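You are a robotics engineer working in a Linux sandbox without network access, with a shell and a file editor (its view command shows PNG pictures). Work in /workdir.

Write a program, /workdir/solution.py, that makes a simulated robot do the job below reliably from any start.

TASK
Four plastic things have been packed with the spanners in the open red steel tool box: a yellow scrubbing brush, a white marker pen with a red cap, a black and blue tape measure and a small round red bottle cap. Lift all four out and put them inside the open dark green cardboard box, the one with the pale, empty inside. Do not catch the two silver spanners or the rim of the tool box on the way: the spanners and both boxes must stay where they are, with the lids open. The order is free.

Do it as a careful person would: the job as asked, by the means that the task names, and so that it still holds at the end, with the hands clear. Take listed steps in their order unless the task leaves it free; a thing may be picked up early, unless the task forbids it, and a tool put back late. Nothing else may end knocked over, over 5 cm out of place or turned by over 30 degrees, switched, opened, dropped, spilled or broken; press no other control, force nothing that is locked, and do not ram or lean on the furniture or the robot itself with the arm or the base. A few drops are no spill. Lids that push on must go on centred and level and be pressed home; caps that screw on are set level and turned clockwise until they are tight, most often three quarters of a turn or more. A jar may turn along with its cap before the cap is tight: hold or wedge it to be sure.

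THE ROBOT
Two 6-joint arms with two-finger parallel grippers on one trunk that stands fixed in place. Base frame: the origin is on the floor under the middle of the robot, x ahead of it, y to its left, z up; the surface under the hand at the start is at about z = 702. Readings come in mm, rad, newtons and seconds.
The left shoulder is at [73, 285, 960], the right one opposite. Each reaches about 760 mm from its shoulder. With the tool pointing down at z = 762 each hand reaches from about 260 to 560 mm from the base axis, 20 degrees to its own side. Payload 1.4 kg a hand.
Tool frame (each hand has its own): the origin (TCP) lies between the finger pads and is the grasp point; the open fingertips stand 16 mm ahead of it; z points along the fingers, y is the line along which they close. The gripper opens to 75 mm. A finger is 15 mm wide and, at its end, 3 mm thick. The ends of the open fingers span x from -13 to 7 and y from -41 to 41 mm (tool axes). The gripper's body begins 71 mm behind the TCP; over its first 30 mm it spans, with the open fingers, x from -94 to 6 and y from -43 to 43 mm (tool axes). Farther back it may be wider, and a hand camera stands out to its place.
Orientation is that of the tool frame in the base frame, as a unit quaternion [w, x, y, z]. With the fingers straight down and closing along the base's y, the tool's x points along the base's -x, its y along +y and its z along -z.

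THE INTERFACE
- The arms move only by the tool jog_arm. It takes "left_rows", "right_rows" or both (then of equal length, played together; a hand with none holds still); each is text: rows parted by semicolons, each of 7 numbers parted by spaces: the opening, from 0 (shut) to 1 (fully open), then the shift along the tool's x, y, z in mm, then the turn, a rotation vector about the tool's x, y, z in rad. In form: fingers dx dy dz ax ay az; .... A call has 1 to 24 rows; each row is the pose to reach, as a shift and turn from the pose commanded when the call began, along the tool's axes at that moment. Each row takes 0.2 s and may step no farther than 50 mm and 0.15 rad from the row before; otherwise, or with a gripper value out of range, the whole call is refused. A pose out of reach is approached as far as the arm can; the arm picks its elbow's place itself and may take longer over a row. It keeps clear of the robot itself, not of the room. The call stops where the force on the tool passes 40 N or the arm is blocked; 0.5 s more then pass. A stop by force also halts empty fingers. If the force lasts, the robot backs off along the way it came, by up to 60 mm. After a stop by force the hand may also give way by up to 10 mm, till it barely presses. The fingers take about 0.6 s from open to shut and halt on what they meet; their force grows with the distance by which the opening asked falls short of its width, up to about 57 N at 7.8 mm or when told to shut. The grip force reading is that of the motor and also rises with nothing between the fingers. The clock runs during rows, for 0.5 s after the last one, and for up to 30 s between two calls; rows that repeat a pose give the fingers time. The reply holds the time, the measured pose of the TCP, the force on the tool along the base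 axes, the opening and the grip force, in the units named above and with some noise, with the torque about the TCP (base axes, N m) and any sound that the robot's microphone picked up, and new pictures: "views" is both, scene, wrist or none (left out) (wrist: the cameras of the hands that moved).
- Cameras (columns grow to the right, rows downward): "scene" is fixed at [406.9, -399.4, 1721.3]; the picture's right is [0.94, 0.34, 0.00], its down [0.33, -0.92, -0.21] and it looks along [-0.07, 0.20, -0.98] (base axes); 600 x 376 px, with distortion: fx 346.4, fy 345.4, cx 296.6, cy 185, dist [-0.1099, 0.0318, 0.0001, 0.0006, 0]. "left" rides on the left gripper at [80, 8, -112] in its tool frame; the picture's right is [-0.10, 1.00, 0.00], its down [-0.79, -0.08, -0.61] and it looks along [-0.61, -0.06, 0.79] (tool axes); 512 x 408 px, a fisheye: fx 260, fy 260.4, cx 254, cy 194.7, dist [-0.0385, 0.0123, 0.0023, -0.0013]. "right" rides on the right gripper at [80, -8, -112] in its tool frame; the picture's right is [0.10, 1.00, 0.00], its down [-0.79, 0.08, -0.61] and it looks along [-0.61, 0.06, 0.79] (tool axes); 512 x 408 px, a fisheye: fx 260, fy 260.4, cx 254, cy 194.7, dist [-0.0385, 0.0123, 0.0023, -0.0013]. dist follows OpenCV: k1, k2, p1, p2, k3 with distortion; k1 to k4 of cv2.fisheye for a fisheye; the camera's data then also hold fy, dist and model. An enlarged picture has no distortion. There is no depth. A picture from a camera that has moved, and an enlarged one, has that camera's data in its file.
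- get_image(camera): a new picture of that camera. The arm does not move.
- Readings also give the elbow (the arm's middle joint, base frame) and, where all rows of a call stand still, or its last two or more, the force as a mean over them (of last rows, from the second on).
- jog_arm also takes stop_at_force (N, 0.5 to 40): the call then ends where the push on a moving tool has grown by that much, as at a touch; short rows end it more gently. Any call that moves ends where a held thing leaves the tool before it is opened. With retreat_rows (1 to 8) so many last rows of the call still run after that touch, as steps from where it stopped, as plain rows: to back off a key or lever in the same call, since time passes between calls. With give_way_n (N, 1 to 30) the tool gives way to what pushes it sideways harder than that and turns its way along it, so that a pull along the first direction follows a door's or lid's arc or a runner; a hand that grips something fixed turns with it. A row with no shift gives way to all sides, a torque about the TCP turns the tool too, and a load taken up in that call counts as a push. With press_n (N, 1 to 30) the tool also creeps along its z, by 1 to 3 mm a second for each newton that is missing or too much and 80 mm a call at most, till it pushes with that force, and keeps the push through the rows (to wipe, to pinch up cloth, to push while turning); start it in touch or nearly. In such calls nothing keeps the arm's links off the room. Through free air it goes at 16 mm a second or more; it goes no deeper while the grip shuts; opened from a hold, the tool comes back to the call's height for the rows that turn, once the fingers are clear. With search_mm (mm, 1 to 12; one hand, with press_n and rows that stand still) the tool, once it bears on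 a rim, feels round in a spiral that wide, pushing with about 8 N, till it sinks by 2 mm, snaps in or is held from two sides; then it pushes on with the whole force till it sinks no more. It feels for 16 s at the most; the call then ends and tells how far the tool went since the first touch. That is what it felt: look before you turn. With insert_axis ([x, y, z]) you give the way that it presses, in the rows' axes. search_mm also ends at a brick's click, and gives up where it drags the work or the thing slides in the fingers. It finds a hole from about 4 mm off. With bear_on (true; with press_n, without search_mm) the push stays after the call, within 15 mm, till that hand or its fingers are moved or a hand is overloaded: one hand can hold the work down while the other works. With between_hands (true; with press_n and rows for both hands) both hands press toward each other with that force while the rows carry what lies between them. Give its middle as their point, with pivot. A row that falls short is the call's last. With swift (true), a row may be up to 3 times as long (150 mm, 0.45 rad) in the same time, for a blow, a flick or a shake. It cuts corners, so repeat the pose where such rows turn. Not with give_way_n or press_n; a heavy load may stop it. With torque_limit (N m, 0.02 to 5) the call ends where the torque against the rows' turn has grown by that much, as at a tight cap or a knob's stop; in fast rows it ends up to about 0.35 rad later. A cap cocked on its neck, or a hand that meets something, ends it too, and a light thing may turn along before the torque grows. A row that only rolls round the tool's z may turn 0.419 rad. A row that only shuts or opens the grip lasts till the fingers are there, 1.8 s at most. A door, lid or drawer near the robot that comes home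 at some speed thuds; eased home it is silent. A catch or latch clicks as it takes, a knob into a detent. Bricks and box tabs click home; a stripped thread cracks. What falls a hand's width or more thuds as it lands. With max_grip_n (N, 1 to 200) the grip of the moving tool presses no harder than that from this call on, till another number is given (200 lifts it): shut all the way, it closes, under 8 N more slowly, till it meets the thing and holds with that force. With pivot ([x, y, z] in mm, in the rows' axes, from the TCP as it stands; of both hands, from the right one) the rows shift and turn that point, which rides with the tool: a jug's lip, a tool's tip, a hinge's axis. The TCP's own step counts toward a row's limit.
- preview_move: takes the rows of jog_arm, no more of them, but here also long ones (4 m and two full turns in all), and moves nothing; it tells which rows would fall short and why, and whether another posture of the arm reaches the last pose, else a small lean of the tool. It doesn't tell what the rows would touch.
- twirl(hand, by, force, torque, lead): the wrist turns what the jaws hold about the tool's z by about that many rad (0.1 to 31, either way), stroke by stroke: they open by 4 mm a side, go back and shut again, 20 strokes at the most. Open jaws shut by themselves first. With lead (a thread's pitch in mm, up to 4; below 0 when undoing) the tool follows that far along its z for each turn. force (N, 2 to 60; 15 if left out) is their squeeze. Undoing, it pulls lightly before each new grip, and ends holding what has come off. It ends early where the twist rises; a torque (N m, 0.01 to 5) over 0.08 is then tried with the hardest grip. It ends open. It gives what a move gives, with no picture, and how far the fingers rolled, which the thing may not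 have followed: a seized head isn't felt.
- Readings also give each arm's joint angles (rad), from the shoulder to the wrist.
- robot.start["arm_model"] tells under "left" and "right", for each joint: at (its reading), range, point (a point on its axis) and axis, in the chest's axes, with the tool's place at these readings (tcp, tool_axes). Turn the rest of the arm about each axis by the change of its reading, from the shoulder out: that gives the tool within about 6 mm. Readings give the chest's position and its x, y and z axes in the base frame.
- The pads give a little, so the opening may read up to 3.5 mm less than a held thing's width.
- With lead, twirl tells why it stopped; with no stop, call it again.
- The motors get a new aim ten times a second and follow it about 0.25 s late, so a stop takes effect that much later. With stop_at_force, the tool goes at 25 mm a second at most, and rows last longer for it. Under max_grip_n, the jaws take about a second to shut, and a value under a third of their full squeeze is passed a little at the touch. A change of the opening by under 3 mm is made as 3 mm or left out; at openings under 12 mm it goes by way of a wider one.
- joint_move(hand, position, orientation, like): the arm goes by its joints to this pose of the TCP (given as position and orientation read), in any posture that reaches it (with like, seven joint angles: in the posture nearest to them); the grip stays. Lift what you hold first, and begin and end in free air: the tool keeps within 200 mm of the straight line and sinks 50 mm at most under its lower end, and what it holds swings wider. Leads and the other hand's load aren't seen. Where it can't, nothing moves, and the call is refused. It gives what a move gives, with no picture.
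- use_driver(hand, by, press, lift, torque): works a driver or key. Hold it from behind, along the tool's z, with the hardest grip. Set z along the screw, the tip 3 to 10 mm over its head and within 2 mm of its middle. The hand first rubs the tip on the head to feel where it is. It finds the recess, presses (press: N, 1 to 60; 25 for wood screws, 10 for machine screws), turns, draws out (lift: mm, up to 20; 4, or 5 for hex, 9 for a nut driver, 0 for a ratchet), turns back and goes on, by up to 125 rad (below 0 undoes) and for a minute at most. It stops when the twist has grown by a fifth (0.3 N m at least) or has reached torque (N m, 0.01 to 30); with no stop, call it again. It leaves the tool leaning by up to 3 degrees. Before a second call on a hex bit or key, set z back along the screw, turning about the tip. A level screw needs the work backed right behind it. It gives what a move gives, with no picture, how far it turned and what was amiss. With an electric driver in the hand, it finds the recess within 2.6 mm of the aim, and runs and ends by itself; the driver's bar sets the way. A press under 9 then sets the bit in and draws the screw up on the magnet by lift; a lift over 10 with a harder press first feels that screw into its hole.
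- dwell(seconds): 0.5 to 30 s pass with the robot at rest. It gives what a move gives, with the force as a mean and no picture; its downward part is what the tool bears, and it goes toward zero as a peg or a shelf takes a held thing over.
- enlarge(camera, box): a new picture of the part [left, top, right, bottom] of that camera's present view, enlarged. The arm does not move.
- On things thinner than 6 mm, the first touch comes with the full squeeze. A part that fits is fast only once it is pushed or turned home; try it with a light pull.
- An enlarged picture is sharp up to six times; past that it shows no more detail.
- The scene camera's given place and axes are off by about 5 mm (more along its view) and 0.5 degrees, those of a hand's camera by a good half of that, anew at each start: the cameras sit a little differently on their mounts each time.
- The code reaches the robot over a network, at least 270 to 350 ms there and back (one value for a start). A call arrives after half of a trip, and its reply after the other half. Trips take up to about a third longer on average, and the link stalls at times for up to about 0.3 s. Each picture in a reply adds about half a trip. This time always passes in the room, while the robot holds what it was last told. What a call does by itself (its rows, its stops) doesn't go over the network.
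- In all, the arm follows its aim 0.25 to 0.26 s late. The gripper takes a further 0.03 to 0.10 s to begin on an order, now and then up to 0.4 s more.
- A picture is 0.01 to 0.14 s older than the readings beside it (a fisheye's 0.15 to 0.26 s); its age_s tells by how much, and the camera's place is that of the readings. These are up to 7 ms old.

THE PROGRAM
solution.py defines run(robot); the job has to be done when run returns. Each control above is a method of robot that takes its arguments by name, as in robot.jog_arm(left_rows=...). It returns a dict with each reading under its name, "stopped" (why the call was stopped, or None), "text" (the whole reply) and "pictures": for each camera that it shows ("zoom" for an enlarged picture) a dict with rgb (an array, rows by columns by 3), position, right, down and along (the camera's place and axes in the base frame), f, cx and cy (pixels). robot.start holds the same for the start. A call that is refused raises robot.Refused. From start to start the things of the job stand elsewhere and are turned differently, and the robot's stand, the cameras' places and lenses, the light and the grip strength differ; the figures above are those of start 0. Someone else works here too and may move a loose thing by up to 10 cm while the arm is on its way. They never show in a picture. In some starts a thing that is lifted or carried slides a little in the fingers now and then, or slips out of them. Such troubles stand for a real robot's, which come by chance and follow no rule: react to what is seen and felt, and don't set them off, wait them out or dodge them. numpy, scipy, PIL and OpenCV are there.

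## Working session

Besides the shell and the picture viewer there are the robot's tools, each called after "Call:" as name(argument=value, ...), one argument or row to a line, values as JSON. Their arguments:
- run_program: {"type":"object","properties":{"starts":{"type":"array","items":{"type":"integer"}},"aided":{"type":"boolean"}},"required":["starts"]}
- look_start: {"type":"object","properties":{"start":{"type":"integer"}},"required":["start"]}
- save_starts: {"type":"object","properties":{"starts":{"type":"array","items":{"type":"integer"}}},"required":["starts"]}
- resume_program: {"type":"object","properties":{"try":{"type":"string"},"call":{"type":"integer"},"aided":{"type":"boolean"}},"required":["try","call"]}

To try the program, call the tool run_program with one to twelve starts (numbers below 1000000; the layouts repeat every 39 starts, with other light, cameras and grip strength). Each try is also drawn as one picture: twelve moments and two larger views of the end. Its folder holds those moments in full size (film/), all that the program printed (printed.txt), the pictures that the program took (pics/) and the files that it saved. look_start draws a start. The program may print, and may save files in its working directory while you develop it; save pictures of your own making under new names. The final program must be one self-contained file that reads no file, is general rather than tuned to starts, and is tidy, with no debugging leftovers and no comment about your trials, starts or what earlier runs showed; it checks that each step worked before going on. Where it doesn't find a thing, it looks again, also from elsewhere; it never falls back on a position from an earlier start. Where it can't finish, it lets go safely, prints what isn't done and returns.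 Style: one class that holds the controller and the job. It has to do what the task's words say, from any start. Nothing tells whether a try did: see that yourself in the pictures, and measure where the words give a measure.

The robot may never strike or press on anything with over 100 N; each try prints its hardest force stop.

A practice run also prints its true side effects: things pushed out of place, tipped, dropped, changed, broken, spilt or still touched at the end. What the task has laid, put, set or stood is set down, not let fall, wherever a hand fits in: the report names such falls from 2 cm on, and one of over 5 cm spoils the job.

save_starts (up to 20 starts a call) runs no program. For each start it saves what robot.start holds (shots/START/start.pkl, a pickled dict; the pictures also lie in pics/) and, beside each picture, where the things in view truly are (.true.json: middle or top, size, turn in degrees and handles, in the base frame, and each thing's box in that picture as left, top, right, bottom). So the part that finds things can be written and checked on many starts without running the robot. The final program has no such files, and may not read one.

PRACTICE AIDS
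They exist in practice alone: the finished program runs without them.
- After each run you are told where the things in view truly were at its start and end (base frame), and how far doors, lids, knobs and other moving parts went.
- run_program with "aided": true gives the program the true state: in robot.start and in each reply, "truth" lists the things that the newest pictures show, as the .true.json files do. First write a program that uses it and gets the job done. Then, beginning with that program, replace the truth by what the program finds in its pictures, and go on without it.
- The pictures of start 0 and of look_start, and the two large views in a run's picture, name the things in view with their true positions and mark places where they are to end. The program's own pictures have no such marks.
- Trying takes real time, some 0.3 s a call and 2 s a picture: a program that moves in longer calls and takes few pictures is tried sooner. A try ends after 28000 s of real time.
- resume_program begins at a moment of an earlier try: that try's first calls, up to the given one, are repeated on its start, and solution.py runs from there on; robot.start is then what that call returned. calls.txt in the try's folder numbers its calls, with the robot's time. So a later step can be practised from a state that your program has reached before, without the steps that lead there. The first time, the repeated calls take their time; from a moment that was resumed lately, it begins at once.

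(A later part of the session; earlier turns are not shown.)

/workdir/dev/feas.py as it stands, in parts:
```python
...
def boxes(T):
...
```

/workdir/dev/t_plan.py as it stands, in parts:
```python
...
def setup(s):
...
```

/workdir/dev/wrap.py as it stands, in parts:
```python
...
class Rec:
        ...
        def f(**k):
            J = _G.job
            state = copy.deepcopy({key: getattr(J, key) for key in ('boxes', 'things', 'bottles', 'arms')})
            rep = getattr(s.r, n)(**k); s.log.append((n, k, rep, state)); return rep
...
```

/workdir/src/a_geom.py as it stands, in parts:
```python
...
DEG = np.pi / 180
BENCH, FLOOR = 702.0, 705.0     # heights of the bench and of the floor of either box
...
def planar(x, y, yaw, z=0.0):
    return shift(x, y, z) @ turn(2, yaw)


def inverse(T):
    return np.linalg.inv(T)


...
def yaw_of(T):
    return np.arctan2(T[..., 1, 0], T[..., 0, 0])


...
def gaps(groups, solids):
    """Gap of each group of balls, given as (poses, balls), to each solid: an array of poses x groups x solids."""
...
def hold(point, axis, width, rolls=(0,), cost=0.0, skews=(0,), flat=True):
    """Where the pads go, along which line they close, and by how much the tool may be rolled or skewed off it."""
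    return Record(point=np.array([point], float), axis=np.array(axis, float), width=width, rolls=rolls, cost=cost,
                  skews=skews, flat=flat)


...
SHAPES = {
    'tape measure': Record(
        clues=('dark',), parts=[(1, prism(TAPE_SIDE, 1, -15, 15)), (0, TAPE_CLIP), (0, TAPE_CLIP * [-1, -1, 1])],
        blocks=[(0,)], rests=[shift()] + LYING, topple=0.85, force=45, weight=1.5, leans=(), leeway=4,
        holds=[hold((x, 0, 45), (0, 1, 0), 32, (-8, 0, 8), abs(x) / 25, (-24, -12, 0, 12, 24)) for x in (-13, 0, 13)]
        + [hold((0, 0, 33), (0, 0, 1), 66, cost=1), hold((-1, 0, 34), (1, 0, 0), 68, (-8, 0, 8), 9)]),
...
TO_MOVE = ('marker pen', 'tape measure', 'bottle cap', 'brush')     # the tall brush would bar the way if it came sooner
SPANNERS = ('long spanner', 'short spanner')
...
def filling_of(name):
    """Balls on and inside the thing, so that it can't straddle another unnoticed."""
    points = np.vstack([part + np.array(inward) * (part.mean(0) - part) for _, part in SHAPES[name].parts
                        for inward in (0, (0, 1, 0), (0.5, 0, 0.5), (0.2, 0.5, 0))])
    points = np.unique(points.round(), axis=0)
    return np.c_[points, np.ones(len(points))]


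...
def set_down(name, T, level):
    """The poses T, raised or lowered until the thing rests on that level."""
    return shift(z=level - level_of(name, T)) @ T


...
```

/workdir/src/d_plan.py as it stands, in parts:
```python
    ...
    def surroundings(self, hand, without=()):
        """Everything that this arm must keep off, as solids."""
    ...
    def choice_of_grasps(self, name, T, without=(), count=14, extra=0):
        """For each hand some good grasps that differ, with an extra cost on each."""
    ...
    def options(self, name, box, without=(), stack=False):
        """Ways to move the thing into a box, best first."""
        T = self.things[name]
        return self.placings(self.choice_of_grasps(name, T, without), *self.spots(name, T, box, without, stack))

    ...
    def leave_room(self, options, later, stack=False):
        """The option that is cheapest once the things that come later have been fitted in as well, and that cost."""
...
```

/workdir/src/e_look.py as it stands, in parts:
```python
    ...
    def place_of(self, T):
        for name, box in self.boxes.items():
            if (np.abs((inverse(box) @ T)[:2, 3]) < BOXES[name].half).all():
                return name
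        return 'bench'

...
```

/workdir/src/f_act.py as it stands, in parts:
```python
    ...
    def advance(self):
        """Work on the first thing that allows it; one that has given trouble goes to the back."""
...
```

```bash
cd /workdir; cat > dev/t_topple2.py <<'EOF'
from t_plan import *
from multiprocessing import Pool
def one(s):
    J=setup(s);log=[];out=[]
    todo={'brush'};rng=np.random.default_rng(s)
    def move(options,later=()):
        w,c=J.leave_room(options,later) if later else (options[0],0);g=w.grasp;J.arms[g.hand].seen_at=g.q
        if g.name in todo:
            todo.remove(g.name);T=J.things[g.name]
            for _ in range(200):
                N=set_down(g.name,planar(*(T[:2,3]+rng.normal(size=2)*25),yaw_of(T)+rng.normal()*(0.6 if g.name!='brush' else 0.15))@SHAPES[g.name].rests[rng.integers(1,3)],FLOOR)
                if J.place_of(N)=='steel' and gaps([(N[None],filling_of(g.name))],J.surroundings(None,(g.name,)+SPANNERS)[1:]).min()>1: break
            J.things[g.name]=N;return
        J.things[g.name]=w.thing
    def drag(w): J.things[w.name]=w.thing
    J.move,J.drag=move,drag
    while todo: J.advance()
    import pickle;pickle.dump({k:v for k,v in vars(J).items() if k in('things','boxes','berths','bottles','arms')},open(f'/tmp/top{s}.pkl','wb'))
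    C=inverse(J.boxes['card']);f=lambda o:(len(o),o and (round(float(o[0].grasp.cost),1),round(float(o[0].cost),1)))
    out.append({n[:4]:np.round([*(C@J.things[n])[:2,3],yaw_of(C@J.things[n])/DEG]).tolist() for n in TO_MOVE})
    out.append(('brush grasps',[(g.hand[0],g.hold.width,round(float(g.cost))) for g in J.choice_of_grasps('brush',J.things['brush'])][:5]))
    out.append(('empty',f(J.options('brush','card',TO_MOVE[:3])),'no tape',f(J.options('brush','card',('tape measure',),stack=True))))
    ways=J.options('tape measure','card');out.append(('tape',f(ways)))
    if ways:
        w,c=J.leave_room(ways,['brush'],stack=True);out.append(('plan',round(float(c)),np.round([*(C@w.thing)[:2,3],yaw_of(C@w.thing)/DEG]).tolist()))
        J.things['tape measure']=w.thing;out.append(('after',f(J.options('brush','card',stack=True))))
    print(s,*out,sep='\n  ',flush=True)
with Pool(2) as p: p.map(one,map(int,sys.argv[1:]),1)
EOF
timeout 570 ./py dev/t_topple2.py 4 18 33 7 2>&1 | grep -v '^\[' | cut -c1-220
```

```text
4
  {'mark': [26.0, -12.0, 2.0], 'tape': [-64.0, -23.0, -61.0], 'bott': [34.0, -48.0, -73.0], 'brus': [-380.0, 50.0, 37.0]}
  ('brush grasps', [])
  ('empty', (0, []), 'no tape', (0, []))
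  ('tape', (562, (6.1, 8.9)))
  ('plan', 106, [-63.0, -25.0, -49.0])
  ('after', (0, []))
18
  {'mark': [-21.0, -15.0, 178.0], 'tape': [-21.0, -49.0, -1.0], 'bott': [71.0, -23.0, -84.0], 'brus': [306.0, 246.0, -94.0]}
  ('brush grasps', [('r', 20, 20), ('l', 20, 30)])
  ('empty', (0, []), 'no tape', (0, []))
  ('tape', (466, (13.6, 15.5)))
  ('plan', 97, [-16.0, 54.0, 180.0])
  ('after', (0, []))
7
  {'mark': [-23.0, -48.0, 180.0], 'tape': [13.0, -18.0, 179.0], 'bott': [79.0, -22.0, 1.0], 'brus': [382.0, -140.0, -180.0]}
  ('brush grasps', [('r', 37, 7), ('r', 20, 8), ('l', 20, 8), ('l', 20, 9), ('l', 20, 18)])
  ('empty', (138, (6.6, 9.3)), 'no tape', (140, (6.6, 17.4)))
  ('tape', (845, (1.8, 2.7)))
  ('plan', 76, [-86.0, 7.0, -90.0])
  ('after', (124, (6.6, 34.1)))
33
  {'mark': [-25.0, -19.0, -0.0], 'tape': [70.0, -24.0, -120.0], 'bott': [70.0, 43.0, 7.0], 'brus': [106.0, 303.0, -81.0]}
  ('brush grasps', [('l', 37, 8), ('l', 37, 9), ('l', 20, 11), ('l', 37, 11), ('l', 37, 13)])
  ('empty', (13, (11.3, 28.1)), 'no tape', (3, (8.5, 92.9)))
  ('tape', (435, (6.4, 8.7)))
  ('plan', 133, [-70.0, 30.0, -120.0])
  ('after', (158, (11.3, 85.9)))
```

```bash
cd /workdir && ls && wc -l src/*.py
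```

```text
dev
kin0.py
pics
py
runs
shots
solution.py
src
src_v1
src_v2
src_v3
src_v4
src_v5
src_v6
src_v7
start0
tab.py
v
   390 src/a_geom.py
   407 src/b_see.py
   168 src/c_ctrl.py
   438 src/d_plan.py
   313 src/e_look.py
   215 src/f_act.py
  1931 total
```

```bash
cd /workdir && cat src/d_plan.py
```

```text
    # ------------------------------------------------------------------------------------------ room to move

    def surroundings(self, hand, without=()):
        """Everything that this arm must keep off, as solids."""
        level = FLOOR if len(self.boxes) == 2 else 910      # keep high until the bench has been mapped
        solids = [solid(shift(), (-2000, -2000, 0), (2000, 2000, level), tag='floor')] + TRUNK
        for name, T in self.boxes.items():
            solids += BOXES[name].solids(T)
        for name, T in self.things.items():
            if name not in without:
                solids += thing_solids(name, T, 'packed' if self.place_of(T) == 'card' else name)
        for T in self.bottles:
            solids += thing_solids('bottle', T)
        return solids + (arm_solids(other_than(hand), self.joints(other_than(hand))) if hand else [])

    def room(self, hand, opening, solids, load=None, target=None, floor=6.0):
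        """A function from joint angles to the gap left to each solid. load: balls that ride with the tool.
        Gaps that are narrow on purpose (to the floor, to the target) are credited with an allowance."""
        balls = hand_balls(hand, opening) + ([load] if load is not None else [])
        tags = np.array([s.tag for s in solids])
        allowance = np.zeros((4 + len(balls), len(solids)), np.float32)
        allowance[0, tags == 'trunk'] = FAR
        allowance[4, tags == 'floor'] = floor
        allowance[4, np.isin(tags, SPANNERS)] = 5
        allowance[4:6, tags == target] = 8
        allowance[8:, tags == 'floor'] = floor + 3 + SLIDE
        allowance[8:, np.isin(tags, TO_MOVE + ('card',))] = 5
        allowance[8:, np.isin(tags, SPANNERS)] = SLIDE
        allowance[4:, tags == 'packed'] = NUDGE
        allowance[8:, tags == 'packed'] = NUDGE + 5

        def measure(q):
            links = link_poses(hand, np.atleast_2d(q))
            groups = list(zip(links, LINK_BALLS)) + [(links[-1], b) for b in balls]
            return np.minimum(gaps(groups, solids) + allowance, FAR).min(1)
        return measure

    def room_with(self, grasp):
        """The room for a hand with a load, which may hang lower than it was taken."""
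        lower = inverse(grasp.origin) @ shift(z=-SLIDE) @ grasp.origin
        load = np.vstack([balls_of(grasp.name, grasp.carried @ T) for T in (shift(), lower)])
        return self.room(grasp.hand, grasp.hold.width, self.surroundings(grasp.hand, (grasp.name,)), load)

    def room_now(self, hand, target=None):
        """The room for the hand as it is, with what it holds."""
        arm = self.arms[hand]
        if arm.held:
            return self.room_with(arm.held)
        return self.room(hand, arm.grip * FULL_OPENING, self.surroundings(hand), target=target)

    def slack(self, hand, q):
        """How far these true joint angles are from a limit, from full stretch, or from folding over the shoulder."""
        read = self.as_read(hand, q)
        bend = np.maximum(np.minimum(read[..., 2], q[..., 2] + 0.1) - STRAIGHT, 0)
        upper, fore, wrist = np.moveaxis(np.cumsum(read[..., 1:4], -1), -1, 0)
        out = 20 + 264 * np.sin(upper) + 245 * np.sin(fore) - 60 * np.cos(fore) + 74 * np.sin(wrist)
        return np.min([np.minimum(read - LIMITS[:, 0], LIMITS[:, 1] - read).min(-1), 0.65 * bend ** 2 - 0.05,
                       (out - 110) / 200], axis=0)

    def rate(self, hand, tools, room):
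        """Joint angles for the tool poses and what it costs to stand there (infinite where it can't be done)."""
        q = joints_for(hand, tools)
        slack = self.slack(hand, q)
        cost = np.full(len(q), np.inf)
        able = slack > 0.06
        if able.any():
            gap = room(q[able])
            cost[able] = np.where(gap.min(1) > 5, risk(gap).sum(1) + (0.12 / slack[able]) ** 2, np.inf)
        return q, cost

    # --------------------------------------------------------------------------------------------------- paths

    def way_out(self, hand, q, room):
        """Steps from a tight spot up into open space, by a beam search that keeps the gaps wide."""
        trails, costs = q[None, None], np.zeros(1)
        for _ in range(32):
            if room(trails[0, -1]).min() > 32 or tool_pose(hand, trails[0, -1])[2, 3] > 1060:
                break
            parent = np.arange(240) % len(trails)
            step = RANDOM.normal(size=(240, 6)) * [4, 4, 3, 2 * DEG, 2 * DEG, 2.5 * DEG] + [0, 0, 7, 0, 0, 0]
            step[:len(trails)] = [0, 0, 9, 0, 0, 0]
            s = step.T
            tools = shift(*s[:3]) @ tool_pose(hand, trails[parent, -1]) @ turn(0, s[3]) @ turn(1, s[4]) @ turn(2, s[5])
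            new = joints_for(hand, tools)
            slack = self.slack(hand, new)
            cost = (0.7 * costs[parent] + risk(room(new)).sum(1) + (0.08 / np.maximum(slack, 0.002)) ** 2
                    - 0.04 * s[2])
            best = np.argsort(cost)[:16]
            trails, costs = np.concatenate([trails[parent[best]], new[best, None]], 1), cost[best]
        return trails[0]

    def bridge(self, hand, start, goal, room):
        """A route between two open spots, by trees grown from both ends; None if none is found."""
        need = min(room(start).min() - 1, room(goal).min() - 1, 24)
        trees = [[[start]], [[goal]]]

        def grow(tree, aim):
            route = min(tree, key=lambda r: np.linalg.norm((r[-1] - aim) * LEVER))
            line = resample([route[-1], aim], 14)[1:]
            free = np.cumprod((room(line).min(1) > need) & (self.slack(hand, line) > 0)).sum()
            tree += [route + [line[i]] for i in range(free - 1, -1, -5)]
            return route + [line[free - 1]] if free else route, free == len(line)

        for attempt in range(1500):
            side = attempt % 2
            spread = RANDOM.normal(size=6) * [0.4, 0.5, 0.4, 0.5, 0.4, 0.5] * RANDOM.uniform(0.2, 1.3)
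            aim = start + RANDOM.uniform() * (goal - start) + spread - [0, 0.3, 0, 0.15, 0, 0]
            route = grow(trees[side], aim)[0] if attempt else [start]
            back, met = grow(trees[1 - side], route[-1])
            if met:
                return np.array(back + route[::-1] if side else route + back[::-1])
            need = max(need * 0.998, min(need, 8))
        return None

    def shorten(self, hand, path, room):
        """Straighten stretches of the path, some joints at a time, wherever that leaves room enough."""
        def ease(q):
            return np.minimum(np.c_[room(q).min(1), 200 * self.slack(hand, q)], 30)

        for _ in range(3):
            path = resample(path, 12)
            before = ease(path)
            for _ in range(40):
                i, j = np.sort(RANDOM.choice(len(path), 2, replace=False)) + [0, 1]
                joints = RANDOM.uniform(size=6) < RANDOM.uniform(0.3, 1.3)
                trial = np.where(joints, np.linspace(path[i], path[j - 1], j - i), path[i:j])
                if (ease(trial) > before[i:j] - 0.01).all():
                    path[i:j] = trial
        return path

    def relax(self, hand, path, room, rounds, loaded=False):
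        """Pull the path short and smooth while pushing it away from obstacles and joint limits."""
        if loaded:
            fence = ConvexHull(np.vstack([self.footprints(), tool_pose(hand, path[0])[:2, 3]])).equations
            up = tool_pose(hand, path[0])[2, :3]

        def field(q):
            gap = room(q)
            cost = risk(gap, 22).sum(1) + (0.08 / np.maximum(self.slack(hand, q), 0.01)) ** 2
            if loaded:      # carry over the boxes, and upright
                tools = tool_pose(hand, q)
                beyond = (tools[:, :2, 3] @ fence[:, :2].T + fence[:, 2]).max(1) + 40
                cost += (np.maximum(beyond, 0) / 35) ** 2 + 4 * (1 - tools[:, 2, :3] @ up)
            return cost, gap.min()

        def total(p):
            length = np.linalg.norm(np.diff(p, axis=0) * LEVER, axis=1).sum()
            cost, tightest = field(resample(p, 5))
            return (cost[1:] + cost[:-1] + 1).mean() * length, tightest

        (cost, tightest), stride, history = total(path), 4.0, [np.inf] * 15
        for _ in range(rounds):
            trial, history = resample(path, 10), history + [cost]
            n = len(trial) - 2
            if n < 1 or cost > 0.98 * history[-16]:
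                break
            probes = trial[1:-1, None] + np.vstack([np.zeros(6), np.diag(0.7 / LEVER)])
            values = field(probes.reshape(-1, 6))[0].reshape(n, 7)
            slope = (values[:, 1:] - values[:, :1]) / 0.7
            slope -= np.diff(trial * LEVER, 2, axis=0) * (0.5 + np.minimum(values[:, :1], 1.5)) / 100
            along = (trial[2:] - trial[:-2]) * LEVER
            slope -= along * ((slope * along).sum(1) / ((along ** 2).sum(1) + 1e-6))[:, None]
            slope /= np.maximum(np.linalg.norm(slope, axis=1, keepdims=True) / 0.4, 1)
            step = np.linalg.solve(RANDOM.uniform(2.02, 2.4) * np.eye(n) - np.eye(n, k=1) - np.eye(n, k=-1), slope)
            trial[1:-1] -= stride * step / max(np.linalg.norm(step, axis=1).max(), 1e-6) / LEVER
            trial_cost, trial_tightest = total(trial)
            if trial_cost < cost and trial_tightest >= min(tightest, 8) - 0.01:
                path, cost, tightest, stride = trial, trial_cost, trial_tightest, min(stride * 1.4, 16)
            else:
                stride = stride / 2 if stride > 1 else 6.0
        return path

    def is_clear(self, hand, path, room, gap=5):
        """Does the path keep within reach and leave this gap, or about as much as its ends do?"""
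        path = resample(path, 4)
        left, slack = room(path).min(1), self.slack(hand, path)
        return left.min() > min(left[0] - 2, left[-1] - 2, gap) and slack.min() > min(slack[0] - 0.005, 0)

    def route(self, hand, start, goal, room, loaded=False):
        """A clear path in true joint angles; None if none is found."""
        if self.slack(hand, goal) < 0:
            return None
        line = resample([start, goal], 5)
        if len(line) < 30 and self.is_clear(hand, line, room, 8):
            return self.relax(hand, line, room, 30)
        for _ in range(2):
            head, tail = self.way_out(hand, start, room), self.way_out(hand, goal, room)
            middle = self.bridge(hand, head[-1], tail[-1], room)
            if middle is not None:
                path = self.shorten(hand, np.vstack([head, middle, tail[::-1]]), room)
                path = resample(self.relax(hand, path, room, 60, loaded), 5)
                for i in range(len(path) - 8, 0, -12):      # each tight stretch once more, by itself
                    a, b = max(i - 24, 0), i + 8
                    if room(path[a:b]).min() < 22:
                        stretch = resample(self.relax(hand, path[a:b], room, 25, loaded), 5)
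                        path = np.vstack([path[:a], stretch, path[b:]])
                if self.is_clear(hand, path, room):
                    return path
        return None

    def path_to(self, hand, goal, room, loaded=False):
        path = self.route(hand, self.joints(hand), goal, room, loaded)
        if path is None:
            raise RuntimeError(f'there is no clear path for the {hand} arm')
        return path

    def bend(self, hand, path, goal, room):
        """The path, changed to end at a new goal and to suit what has just been seen."""
        bent = self.relax(hand, resample(path + np.linspace(0, 1, len(path))[:, None] * (goal - path[-1]), 3), room, 20)
        return bent if self.is_clear(hand, bent, room) else self.path_to(hand, goal, room)

    # ------------------------------------------------------------------------------------- grasps and places

    def grasps(self, name, T, hand, without=(), spare=24, lift=0):
        """The good ways for this hand to take the thing at T, best first.
        spare: how much wider than the thing the fingers open; lift: how far their tips keep off the floor."""
        others = self.surroundings(None, (*without, name))
        solids, level, found = others + thing_solids(name, T), level_of(name, T), []
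        for h in SHAPES[name].holds:
            axis, point = T[:3, :3] @ h.axis, apply(T, h.point)[0]
            if abs(axis[2]) > 0.5:
                continue
            opening = min(h.width + spare, FULL_OPENING)
            flip, skew, roll, pitch = grid((-90, 90), h.skews, h.rolls, range(-50, 31, 10)) * DEG
            tools, squared = (shift(*point) @ turn(2, np.arctan2(axis[1], axis[0]) + flip + a) @ DOWN @ turn(0, b)
                              @ turn(1, pitch) @ shift(1, 0, -6) for a, b in ((skew, roll), (0, roll * (not h.flat))))
            tips = hand_balls(hand, opening)[0]
            rise = level + 1.5 + lift - (apply(tools, tips)[..., 2] - tips[:, 3]).min(1)
            rise = shift(z=rise if point[2] < level + 14 else np.maximum(rise, 0))
            tools, carried = rise @ tools, inverse(rise @ squared) @ T      # the pads square the thing as they shut
            q, cost = self.rate(hand, tools, self.room(hand, opening, solids, target=name, floor=FAR))
            cost += (h.cost + lift + (pitch / (40 * DEG)) ** 2 + (skew / (9 * DEG)) ** 2
                     + 2 * (roll / max(max(h.rolls) * DEG, 0.1)) ** 2)
            shut = gaps([(tools, np.vstack(hand_balls(hand, h.width)[:2]))], others[1:]).min((1, 2))
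            found += [Record(name=name, hand=hand, hold=h, opening=opening, tool=tools[i], q=q[i], cost=cost[i],
                             carried=carried[i], origin=T)      # nothing else may come between the fingers
                      for i in np.flatnonzero(np.isfinite(cost) & (shut > -1))]
        return sorted(found, key=lambda g: g.cost)

    def choice_of_grasps(self, name, T, without=(), count=14, extra=0):
        """For each hand some good grasps that differ, with an extra cost on each."""
        choice = []
        for hand in HANDS:
            kept, found = [], self.grasps(name, T, hand, without)
            if not found or found[0].cost > AWKWARD / 2:
                found += [g for spare, lift in ((12, 0), (24, 4), (12, 4))
                          for g in self.grasps(name, T, hand, without, spare, lift)]
            found.sort(key=lambda g: g.cost)
            while found and len(kept) < count:
                kept.append(found[0])
                offsets = np.array([g.carried for g in found]) - found[0].carried
                apart = np.linalg.norm(offsets / [0.42, 0.42, 0.42, 18], axis=(1, 2))
                found = [g for g, distance in zip(found, apart) if distance > 1]
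            for g in kept:
                g.cost += extra + (self.arms[hand].seen_at is None)
            choice += kept
        return sorted(choice, key=lambda g: g.cost)

    def spots(self, name, T, box, without=(), stack=False):
        """Poses in which the thing, lying as it does at T, fits on the floor of a box, and what each costs.
        With stack it may also go on top of a low thing, which is the worse the more easily it tips."""
        half, poses = np.array(BOXES[box].half) - [10, 7], []
        *steps, yaw_step = (18, 7, 15) if box == 'card' else (18, 25, 30)
        for yaw in np.arange(0, 360, yaw_step) * DEG:
            outline = apply(turn(2, yaw) @ attitude_of(T), corners_of(name))[:, :2]
            low, high = -half - outline.min(0), half - outline.max(0)
            if (low < high).all():
                x, y = grid(*[np.linspace(a, b, int((b - a) / step) + 2) for a, b, step in zip(low, high, steps)])
                poses.append(planar(x, y, yaw))
        poses = RANDOM.permutation(np.concatenate(poses))
        if box == 'card' and name in self.berths:       # try many close to the place that was meant for it
            close = planar(*(self.berths[name] + RANDOM.normal(size=(450, 3)) * [9, 6, 7 * DEG]).T)
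            outlines = apply(close @ attitude_of(T), corners_of(name))[..., :2]
            poses = np.vstack([close[(np.abs(outlines) < CARD_HALF).all((1, 2))], poses])
        poses = set_down(name, self.boxes[box] @ poses @ attitude_of(T), FLOOR)
        solids, found = self.surroundings(None, (*without, name)), []
        leeway = [SHAPES[name].leeway + 2 * (s.tag == 'packed') for s in solids[1:]]
        size, barred = np.ptp(apply(attitude_of(T), corners_of(name)), axis=0), np.ones(len(poses), bool)
        for rise in (0, 8, 20, 24, 33) if stack else (0,):
            gap = gaps([(shift(z=rise) @ poses, filling_of(name))], solids[1:])[:, 0]
            free = np.flatnonzero(barred & (gap.min(1) > 0))[:300 if rise else 900]
            extra = 20 + 2 * rise * (size[2] / size[:2].min()) ** 2 if rise else 0
            found.append((shift(z=rise) @ poses[free], risk(gap[free] + leeway).sum(1) + extra))
            barred &= gap.min(1) <= 0
        return *map(np.concatenate, zip(*found)), solids

    def releases(self, grasp):
        """Poses of the tool, in the frame of the thing at rest, from which it can be let go; each with its cost."""
        name, T = grasp.name, grasp.origin
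        tool, tips = T @ inverse(grasp.carried), hand_balls(grasp.hand, grasp.hold.width + 12)[0]
        level = planar(*T[:2, 3], np.arctan2(-tool[0, 1], tool[1, 1]), T[2, 3])
        for roll, pitch in [(0, 0), (0, -10), (0, 10)] + [(roll, 0) for roll in SHAPES[name].leans]:
            lean = level @ turn(0, roll * DEG) @ turn(1, pitch * DEG) @ inverse(level)
            lowest = min(level_of(name, lean @ T), apply(lean @ tool, tips)[:, 2].min() - 2)
            yield inverse(T) @ shift(z=level_of(name, T) - lowest) @ lean @ tool, abs(roll) / 8 + abs(pitch) / 3

    def placings(self, grasps, poses, costs, solids):
        """For each pose of the thing, the cheapest of the grasps that can set it down there; best first."""
        best, lowest = {}, np.full(len(poses), np.inf)
        for g in grasps:
            room = self.room(g.hand, g.hold.width + 12, solids, floor=FAR)
            for release, extra in self.releases(g):
                todo = np.flatnonzero(lowest > costs + g.cost + extra + 2)
                if len(todo):
                    tools = poses[todo] @ release
                    q, cost = self.rate(g.hand, tools, room)
                    cost += costs[todo] + g.cost + extra + 0.15 * np.abs(q - g.q).max(1)
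                    for k in np.flatnonzero(cost < lowest[todo]):
                        best[todo[k]] = Record(grasp=g, thing=poses[todo[k]], tool=tools[k], q=q[k], cost=cost[k])
                        lowest[todo[k]] = cost[k]
        return sorted(best.values(), key=lambda p: p.cost)

    def options(self, name, box, without=(), stack=False):
        """Ways to move the thing into a box, best first."""
        T = self.things[name]
        return self.placings(self.choice_of_grasps(name, T, without), *self.spots(name, T, box, without, stack))

    def prospects(self, name, without, stack):
        """Ways to pack the thing; if it is hard to take, also those that a shift to a handier place may open up."""
        T = self.things.get(name, shift())
        spots = self.spots(name, T, 'card', without, stack)
        grasps = self.choice_of_grasps(name, T, without) if name in self.things else []
        ways = self.placings(grasps, *spots)
        if ways and ways[0].grasp.cost < AWKWARD:
            return ways
        handy = set_down(name, self.boxes['card'] @ attitude_of(T), FLOOR)
        return self.placings(grasps + self.choice_of_grasps(name, handy, TO_MOVE, 4, AWKWARD), *spots)

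    def leave_room(self, options, later, stack=False):
        """The option that is cheapest once the things that come later have been fitted in as well, and that cost."""
        names, lists = [options[0].grasp.name], [options]
        for name in later:
            ways = self.prospects(name, names, stack)
            if ways:
                names, lists = names + [name], lists + [ways]
        lists = [ways[:100] + ways[100::len(ways) // 300 + 1] for ways in lists]

        def hindrance(first, second):
            ways = lists[second]
            solids = [s for way in lists[first] for s in thing_solids(names[first], way.thing)]
            tools, grasp = np.array([way.tool for way in ways]), ways[0].grasp
            groups = [(np.array([way.thing for way in ways]), filling_of(names[second]))]
            groups += [(tools, balls) for balls in hand_balls(grasp.hand, grasp.hold.width + 12)[:3]]
            gap = gaps(groups, solids).reshape(len(ways), len(groups), len(lists[first]), -1).min(3).T
            of_thing, of_hand = gap[:, 0], gap[:, 1:].min(1) + NUDGE
            leeway = min(SHAPES[names[i]].leeway for i in (first, second)) + 2
            return risk(np.minimum(of_thing + leeway, of_hand)) + CLASH * ((of_thing < 0.5) | (of_hand < 7.5))

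        order = sorted(range(len(names)), key=lambda i: TO_FIND.index(names[i]))       # the bulkiest first
        picks, costs = np.zeros((1, 0), int), np.zeros(1)
        for n, i in enumerate(order):
            total = costs[:, None] + [way.cost for way in lists[i]]
            for column, j in enumerate(order[:n]):
                total += (hindrance(j, i) if j < i else hindrance(i, j).T)[picks[:, column]]
            rows, new = np.unravel_index(np.argsort(total, axis=None)[:6000], total.shape)
            picks, costs = np.c_[picks[rows], new], total[rows, new]
        for i, pick in zip(order, picks[0]):
            berth = inverse(self.boxes['card']) @ lists[i][pick].thing
            self.berths[names[i]] = np.r_[berth[:2, 3], yaw_of(berth)]
        DEBUG('pack', [(names[i][:4], round(float(lists[i][k].cost), 1)) for i, k in zip(order, picks[0])], costs[0])
        return lists[0][picks[0, order.index(0)]], costs[0]

    def best_repacking(self, name, packed, within):
        """A move within the green box that brings the cost of packing this thing under that; None if none does."""
        found = [(None, within)]
        for other in packed:
            ways = self.options(name, 'card', (other,), stack=True) and self.options(other, 'card')
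            if ways:
                found.append(self.leave_room(ways, [name], stack=True))
        return min(found, key=lambda pair: pair[1])[0]

    def drags(self, name, hand):
        """Ways to slide the thing along under the shut fingertips: the tool's poses, and where the thing ends."""
        T, solids = self.things[name], self.surroundings(None, (name,))
        corners, tips = apply(T, corners_of(name)), hand_balls(hand, 0)[0]
        top = np.r_[corners[:, :2].mean(0), corners[:, 2].max()]
        room = self.room(hand, 0, solids, floor=FAR)

        def touching(p):
            x, y, yaw, roll, pitch = p.T
            tools = turn(2, yaw) @ DOWN @ turn(0, roll) @ turn(1, pitch)
            points = apply(tools, tips)
            weight = np.exp(points[..., 2:].min(1, keepdims=True) - points[..., 2:])
            return shift(x, y, 1.5) @ shift(*(top - (points * weight).sum(1) / weight.sum(1)).T) @ tools

        def ease(p):
            q = joints_for(hand, shift(z=HOVER / 2) @ touching(p))
            return -(risk(room(q)).sum(1) + risk(100 * self.slack(hand, q), 12) + (p ** 2) @ [0.04, 0.04, 0, 2, 2])

        guesses = RANDOM.uniform(-1, 1, (3000, 5)) * [3, 3, np.pi, 0.9, 0.7]
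        first = climb(ease, guesses, np.array([2, 2, 0.3, 0.15, 0.15]), 14, 200)[0]
        others, part, ways = [s for s in solids if s.tag != 'floor'], np.linspace(0, 1, 8)[:, None], []
        for length, heading in product((40, 65, 90), np.arange(0, 360, 20) * DEG):
            stroke = length * np.array([np.cos(heading), np.sin(heading)])
            things = shift(*(part * stroke).T) @ T
            gap = gaps([(things, filling_of(name))], others).min((1, 2))
            if gap.min() > min(gap[0] - 1, 12):
                strokes = [touching(first + part * np.r_[stroke, 0, -upright * first[3:]])
                           for upright in (0, 0.25, 0.5, 0.75, 1)]
                costs = [self.rate(hand, shift(z=HOVER / 2) @ tools, room)[1].max() for tools in strokes]
                ways.append(Record(name=name, hand=hand, tools=strokes[np.argmin(costs)], thing=things[-1],
                                   cost=min(costs) + risk(gap.min()) + length / 60))
        return ways

    def best_shift(self, name, within, without=()):
        """A drag, or a move within the tool box, that brings the cost of packing the thing under this; or None."""
        T = self.things[name]
        spots, shifts = self.spots(name, T, 'card', without), self.options(name, 'steel')
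        if name != 'brush':
            shifts += [drag for hand in HANDS for drag in self.drags(name, hand)]
        size, tried, best = np.ptp(corners_of(name)[:, 0]) / 2 * (name not in ROUND), [T], None
        for way in sorted(shifts, key=lambda way: way.cost):
            apart = [np.linalg.norm((way.thing - other)[:2] * [size, 0, 0, 1]) for other in tried]
            if len(tried) <= 40 and way.cost < min(RASH, within - 4) and min(apart) > 14 + size / 4:
                tried.append(way.thing)
                grasps = [g for g in self.choice_of_grasps(name, way.thing, count=5) if way.cost + g.cost < within]
                way.after = min([then.cost for then in self.placings(grasps, *spots)], default=np.inf)
                if way.cost + way.after < within:
                    best, within = way, way.cost + way.after
        return best

    def viewpoint(self, hand, points):
        """Joint angles of a roomy pose from which the hand's camera sees most of the points, and that share."""
        solids, arm = self.surroundings(hand), self.arms[hand]
        yaw, roll, pitch, far = RANDOM.uniform((-np.pi, -0.8, -0.8, 210), (np.pi, 0.8, 0.8, 380), (3000, 4)).T
        tools = (shift(*points[RANDOM.integers(len(points), size=3000)].T) @ turn(2, yaw) @ DOWN @ turn(0, roll)
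                 @ turn(1, pitch) @ shift(0.26 * far - 80, 0, 112 - 0.97 * far))
        room = self.room(hand, FULL_OPENING, solids)
        q, cost = self.rate(hand, tools, lambda q: room(q) - (12 if arm.seen_at is None else 0))
        cost += 0.3 * np.abs(q - self.joints(hand)).max(1) + far / 400
        points = points[RANDOM.permutation(len(points))[:150]]
        options = [(np.inf, None, 0)]
        for i in np.argsort(cost)[:min(150, np.isfinite(cost).sum())]:
            view = Record(pose=tools[i] @ arm.mount, lens=self.robot.start['pictures'][hand])
            share = in_sight(view, points, solids + hand_solids(tools[i], FULL_OPENING)).mean()
            options.append((cost[i] - 6 * share, q[i], share))
        return min(options, key=lambda option: option[0])[1:]
```

```bash
cd /workdir && cat src/f_act.py
```

```text
    # ------------------------------------------------------------------------------------- taking and putting

    def holds(self, hand):
        held = self.arms[hand].held
        return held is not None and 0.45 * held.hold.width < self.opening(hand) < held.hold.width + 7

    def reach_for(self, name, hand, tool, path):
        """Bring the hand to the tool pose, which is meant for the thing where it is believed to be now."""
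        planned = self.things[name]
        self.odds.setdefault(name, 1.0)

        def look(picture):
            self.watch_things(hand, picture, name)
            q = joints_for(hand, self.things[name] @ inverse(planned) @ tool)
            if self.room_now(hand, name)(q).min() < 2:
                raise RuntimeError(f'there is no room at the {name}')
            return q

        path, room = self.approach(hand, path, self.place_of(planned), look, name)
        self.follow(hand, path, room, speed=12)
        self.settle(hand, path[-1], 2.2)
        miss = (inverse(tool_pose(hand, path[-1])) @ self.tool(hand))[:3, 3]
        if np.linalg.norm(miss) > 9:
            raise RuntimeError(f'the {hand} hand does not get to the {name}')
        return miss

    def take(self, grasp, path):
        hand, name = grasp.hand, grasp.name
        miss = self.reach_for(name, hand, grasp.tool, path)
        self.set_grip(hand, 0, max_grip_n=SHAPES[name].force)
        grasp.origin, grasp.carried = self.things.pop(name), shift(-miss[0], 0, -miss[2]) @ grasp.carried
        self.arms[hand].held = grasp
        DEBUG('grip', name, self.opening(hand), miss)
        upright = grasp.origin[2, 2] > 0.9      # a hold bears out the way it lies; a miss speaks against it
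        self.odds[name] = 1.0 if self.holds(hand) == upright else 1.2
        if not self.holds(hand):
            self.let_go(hand, grasp.origin)
            del self.things[name]
            raise RuntimeError(f'the {hand} hand did not get hold of the {name}')

    def check_hold(self, hand):
        if not self.holds(hand):
            raise RuntimeError(f'the {self.arms[hand].held.name} has slipped out of the hand')

    def landing(self, grasp, thing, q):
        """Joint angles near q that bring the load to the pose thing, as upright as there is room for."""
        hand, name, shares = grasp.hand, grasp.name, np.linspace(0, 1, 5)
        tilt = twist_of(inverse(thing) @ tool_pose(hand, q) @ grasp.carried) * [0, 0, 0, 1, 1, 1]
        poses = set_down(name, thing @ np.array([pose_of(tilt * share) for share in shares]), level_of(name, thing))
        choice = joints_for(hand, poses @ inverse(grasp.carried))
        cost = risk(self.room_with(grasp)(choice)).sum(1) + risk(100 * self.slack(hand, choice), 12)
        DEBUG('landing', tilt[3:] / DEG, cost)
        return choice[np.argmin(cost + (shares * np.linalg.norm(tilt) / (5 * DEG)) ** 2)]

    def over(self, grasp, q):
        """Joint angles straight above these, to lower the load from; the same ones if there is no room above."""
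        above, room = joints_for(grasp.hand, shift(z=SLIDE + 5) @ tool_pose(grasp.hand, q)), self.room_with(grasp)
        return above if room(above).min() > min(room(q).min() - 2, 8) and self.slack(grasp.hand, above) > 0.04 else q

    def put(self, hand, thing, path, q):
        """Carry what the hand holds along the path, and lower it till it stands at the pose thing, with joints q."""
        held = self.arms[hand].held

        def look(picture):
            nonlocal q
            self.check_hold(hand)
            if held.name == 'brush':        # its round handle lets it swing
                self.watch_load(hand, picture)
                q = self.landing(held, thing, q)
            return self.over(held, q)

        path, room = self.approach(hand, path, self.place_of(thing), look)
        DEBUG('straight down', (tool_pose(hand, path[-1]) - tool_pose(hand, q))[2, 3] > 5)
        path, goal = resample([*path, q], 2), tool_pose(hand, q)
        above = max((tool_pose(hand, path)[:, 2, 3] > goal[2, 3] + SLIDE + 3).sum(), 2)
        self.follow(hand, path[:above], room, speed=12)
        self.settle(hand, path[above - 1], 3.5)
        self.check_hold(hand)
        self.follow(hand, [*path[above - 1:], joints_for(hand, shift(z=-4) @ goal)], speed=7)
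        DEBUG('put', held.name, (self.tool(hand) - goal)[:3, 3], self.reading[hand + '_wrist_force'], self.opening(hand))
        self.relieve(hand)
        self.check_hold(hand)
        self.let_go(hand, shift(*(self.tool(hand) - goal)[:2, 3]) @ thing)

    def let_go(self, hand, thing):
        """Open the fingers, with the thing at that pose, and take the hand away."""
        arm = self.arms[hand]
        held, arm.held = arm.held, None
        self.things[held.name] = thing
        self.set_grip(hand, max(held.hold.width, self.opening(hand)) + 12)
        self.park(hand, 'packed' if self.place_of(thing) == 'card' else held.name)

    def move(self, options, later=()):
        """Take a thing and set it down elsewhere. Nothing is lifted until there is a clear path for it."""
        for _ in range(4):
            way = self.leave_room(options, later)[0] if later else options[0]
            grasp, hand = way.grasp, way.grasp.hand
            DEBUG('move', grasp.name, hand, grasp.cost, way.cost, 'width', grasp.hold.width, 'to', way.thing[:3, 3])
            self.make_ready(hand, grasp.opening)
            path = self.route(hand, self.joints(hand), grasp.q, self.room_now(hand, grasp.name))
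            carry = self.route(hand, grasp.q, self.over(grasp, way.q), self.room_with(grasp), loaded=True)
            if path is not None and carry is not None:
                self.take(grasp, path)
                fade = np.clip(1 - np.arange(len(carry)) / 8, 0, 1)[:, None]
                return self.put(hand, way.thing, carry + fade * (self.joints(hand) - carry[0]), way.q)
            options = [other for other in options if other.grasp is not grasp] or options[1:] or options
        raise RuntimeError(f'there is no clear path for the {grasp.name}')

    def drag(self, way):
        """Press the shut fingertips on the thing's top and slide it to where it is easier to take."""
        hand, name, before = way.hand, way.name, self.things[way.name]
        DEBUG('drag', name, hand, way.cost, way.after, (way.thing - before)[:2, 3], np.arccos(-way.tools[[0, -1], 2, 2]) / DEG)
        self.make_ready(hand, 0)
        above = shift(z=HOVER) @ way.tools
        self.reach_for(name, hand, above[0], self.path_to(hand, joints_for(hand, above[0]), self.room_now(hand, name)))
        offset = shift(*np.outer((self.things[name] - before)[:3, 3], np.linspace(1, 0, len(above))))
        stroke = joints_for(hand, offset @ shift(z=-PRESS - 3 * min(self.shifts[name] - 1, 3)) @ way.tools)
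        clear = joints_for(hand, shift(z=HOVER) @ above[-1])
        for path in ([self.joints(hand), stroke[0]], stroke, [stroke[-1], clear]):
            self.follow(hand, path, speed=6)
        self.things[name] = way.thing
        self.park(hand, name)
        del self.things[name]       # the next survey finds where it has really got to

    def make_ready(self, hand, opening):
        self.get_bearings(hand)
        self.park(other_than(hand))
        self.set_grip(hand, opening, max_grip_n=200 if opening else 10)

    def free_hands(self):
        """After a mishap: set down again, where it was taken, what a hand still holds."""
        for hand, arm in self.arms.items():
            if self.holds(hand):
                goal = self.landing(arm.held, arm.held.origin, arm.held.q)
                path = self.path_to(hand, self.over(arm.held, goal), self.room_now(hand), loaded=True)
                self.put(hand, arm.held.origin, path, goal)
            arm.held = None

    # ----------------------------------------------------------------------------------------------- the job

    def left_over(self):
        return [name for name in TO_MOVE if name not in self.things or self.place_of(self.things[name]) != 'card']

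    def work_on(self, name, later):
        """One step toward getting this thing into the green box; False if there is none."""
        packed = [other for other in TO_MOVE if other not in self.left_over()]
        options, patient, first = self.options(name, 'card'), self.shifts[name] < 3, None
        if options and later:       # a rough plan for all, to be refined below
            options = self.options(name, 'card', stack=self.leave_room(options, later)[1] > CLASH)
        if not options or patient and options[0].grasp.cost > AWKWARD:
            first = self.best_shift(name, options[0].cost + 4 if options else CLASH)
        if not first and not options:
            options = self.options(name, 'card', stack=True)
            first = patient and self.best_repacking(name, packed, min([CLASH] + [way.cost for way in options]))
            if not first and not options and not self.options(name, 'card', packed):
                first = self.best_shift(name, CLASH, packed)
        if first:
            self.shifts[name] += 1
            self.drag(first) if hasattr(first, 'tools') else self.move([first])
        elif options:
            self.move(options, later)
        return bool(first or options)

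    def advance(self):
        """Work on the first thing that allows it; one that has given trouble goes to the back."""
        todo = sorted(self.left_over(), key=lambda name: self.tries[name] // 4)
        for name in todo:
            self.tries[name] += 1
            if name in self.things and self.work_on(name, [other for other in todo if other != name]):
                return
        for name in todo:       # nothing could be done, so the next survey looks for them afresh
            self.things.pop(name, None)

    def take_stock(self):
        self.free_hands()
        self.survey()

    def succeeds(self, step):
        try:
            step()
        except Exception as trouble:
            print('Trouble:', trouble)
            DEBUG(traceback.format_exc(-3) if not isinstance(trouble, RuntimeError) else '')
            return False
        return True

    def run(self):
        self.succeeds(self.set_out)
        mishaps = 0
        while mishaps < 4:
            mishaps = 0 if self.succeeds(self.take_stock) else mishaps + 1
            if not mishaps:
                if all(self.tries[name] >= 12 for name in self.left_over()):
                    break
                self.succeeds(self.advance)
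        for hand in HANDS:
            self.succeeds(lambda: self.withdraw(hand))
        left = self.left_over()
        print('Not in the green box: ' + ', '.join(left) if left else 'All four things are in the green box.')

    def withdraw(self, hand):
        """Lower what the hand may still hold as far as there is room, let go of it, and park."""
        held = self.arms[hand].held
        if self.holds(hand):
            path = joints_for(hand, shift(z=-np.arange(0.0, 400, 2)) @ self.tool(hand))
            gap = self.room_now(hand)(path).min(1)
            free = np.cumprod((gap > min(gap[0] - 1, 6)) & (self.slack(hand, path) > 0)).sum()
            self.follow(hand, path[:max(free, 2)], speed=10)
            self.let_go(hand, self.tool(hand) @ held.carried)
        self.park(hand)


def run(robot):
    Job(robot).run()
```

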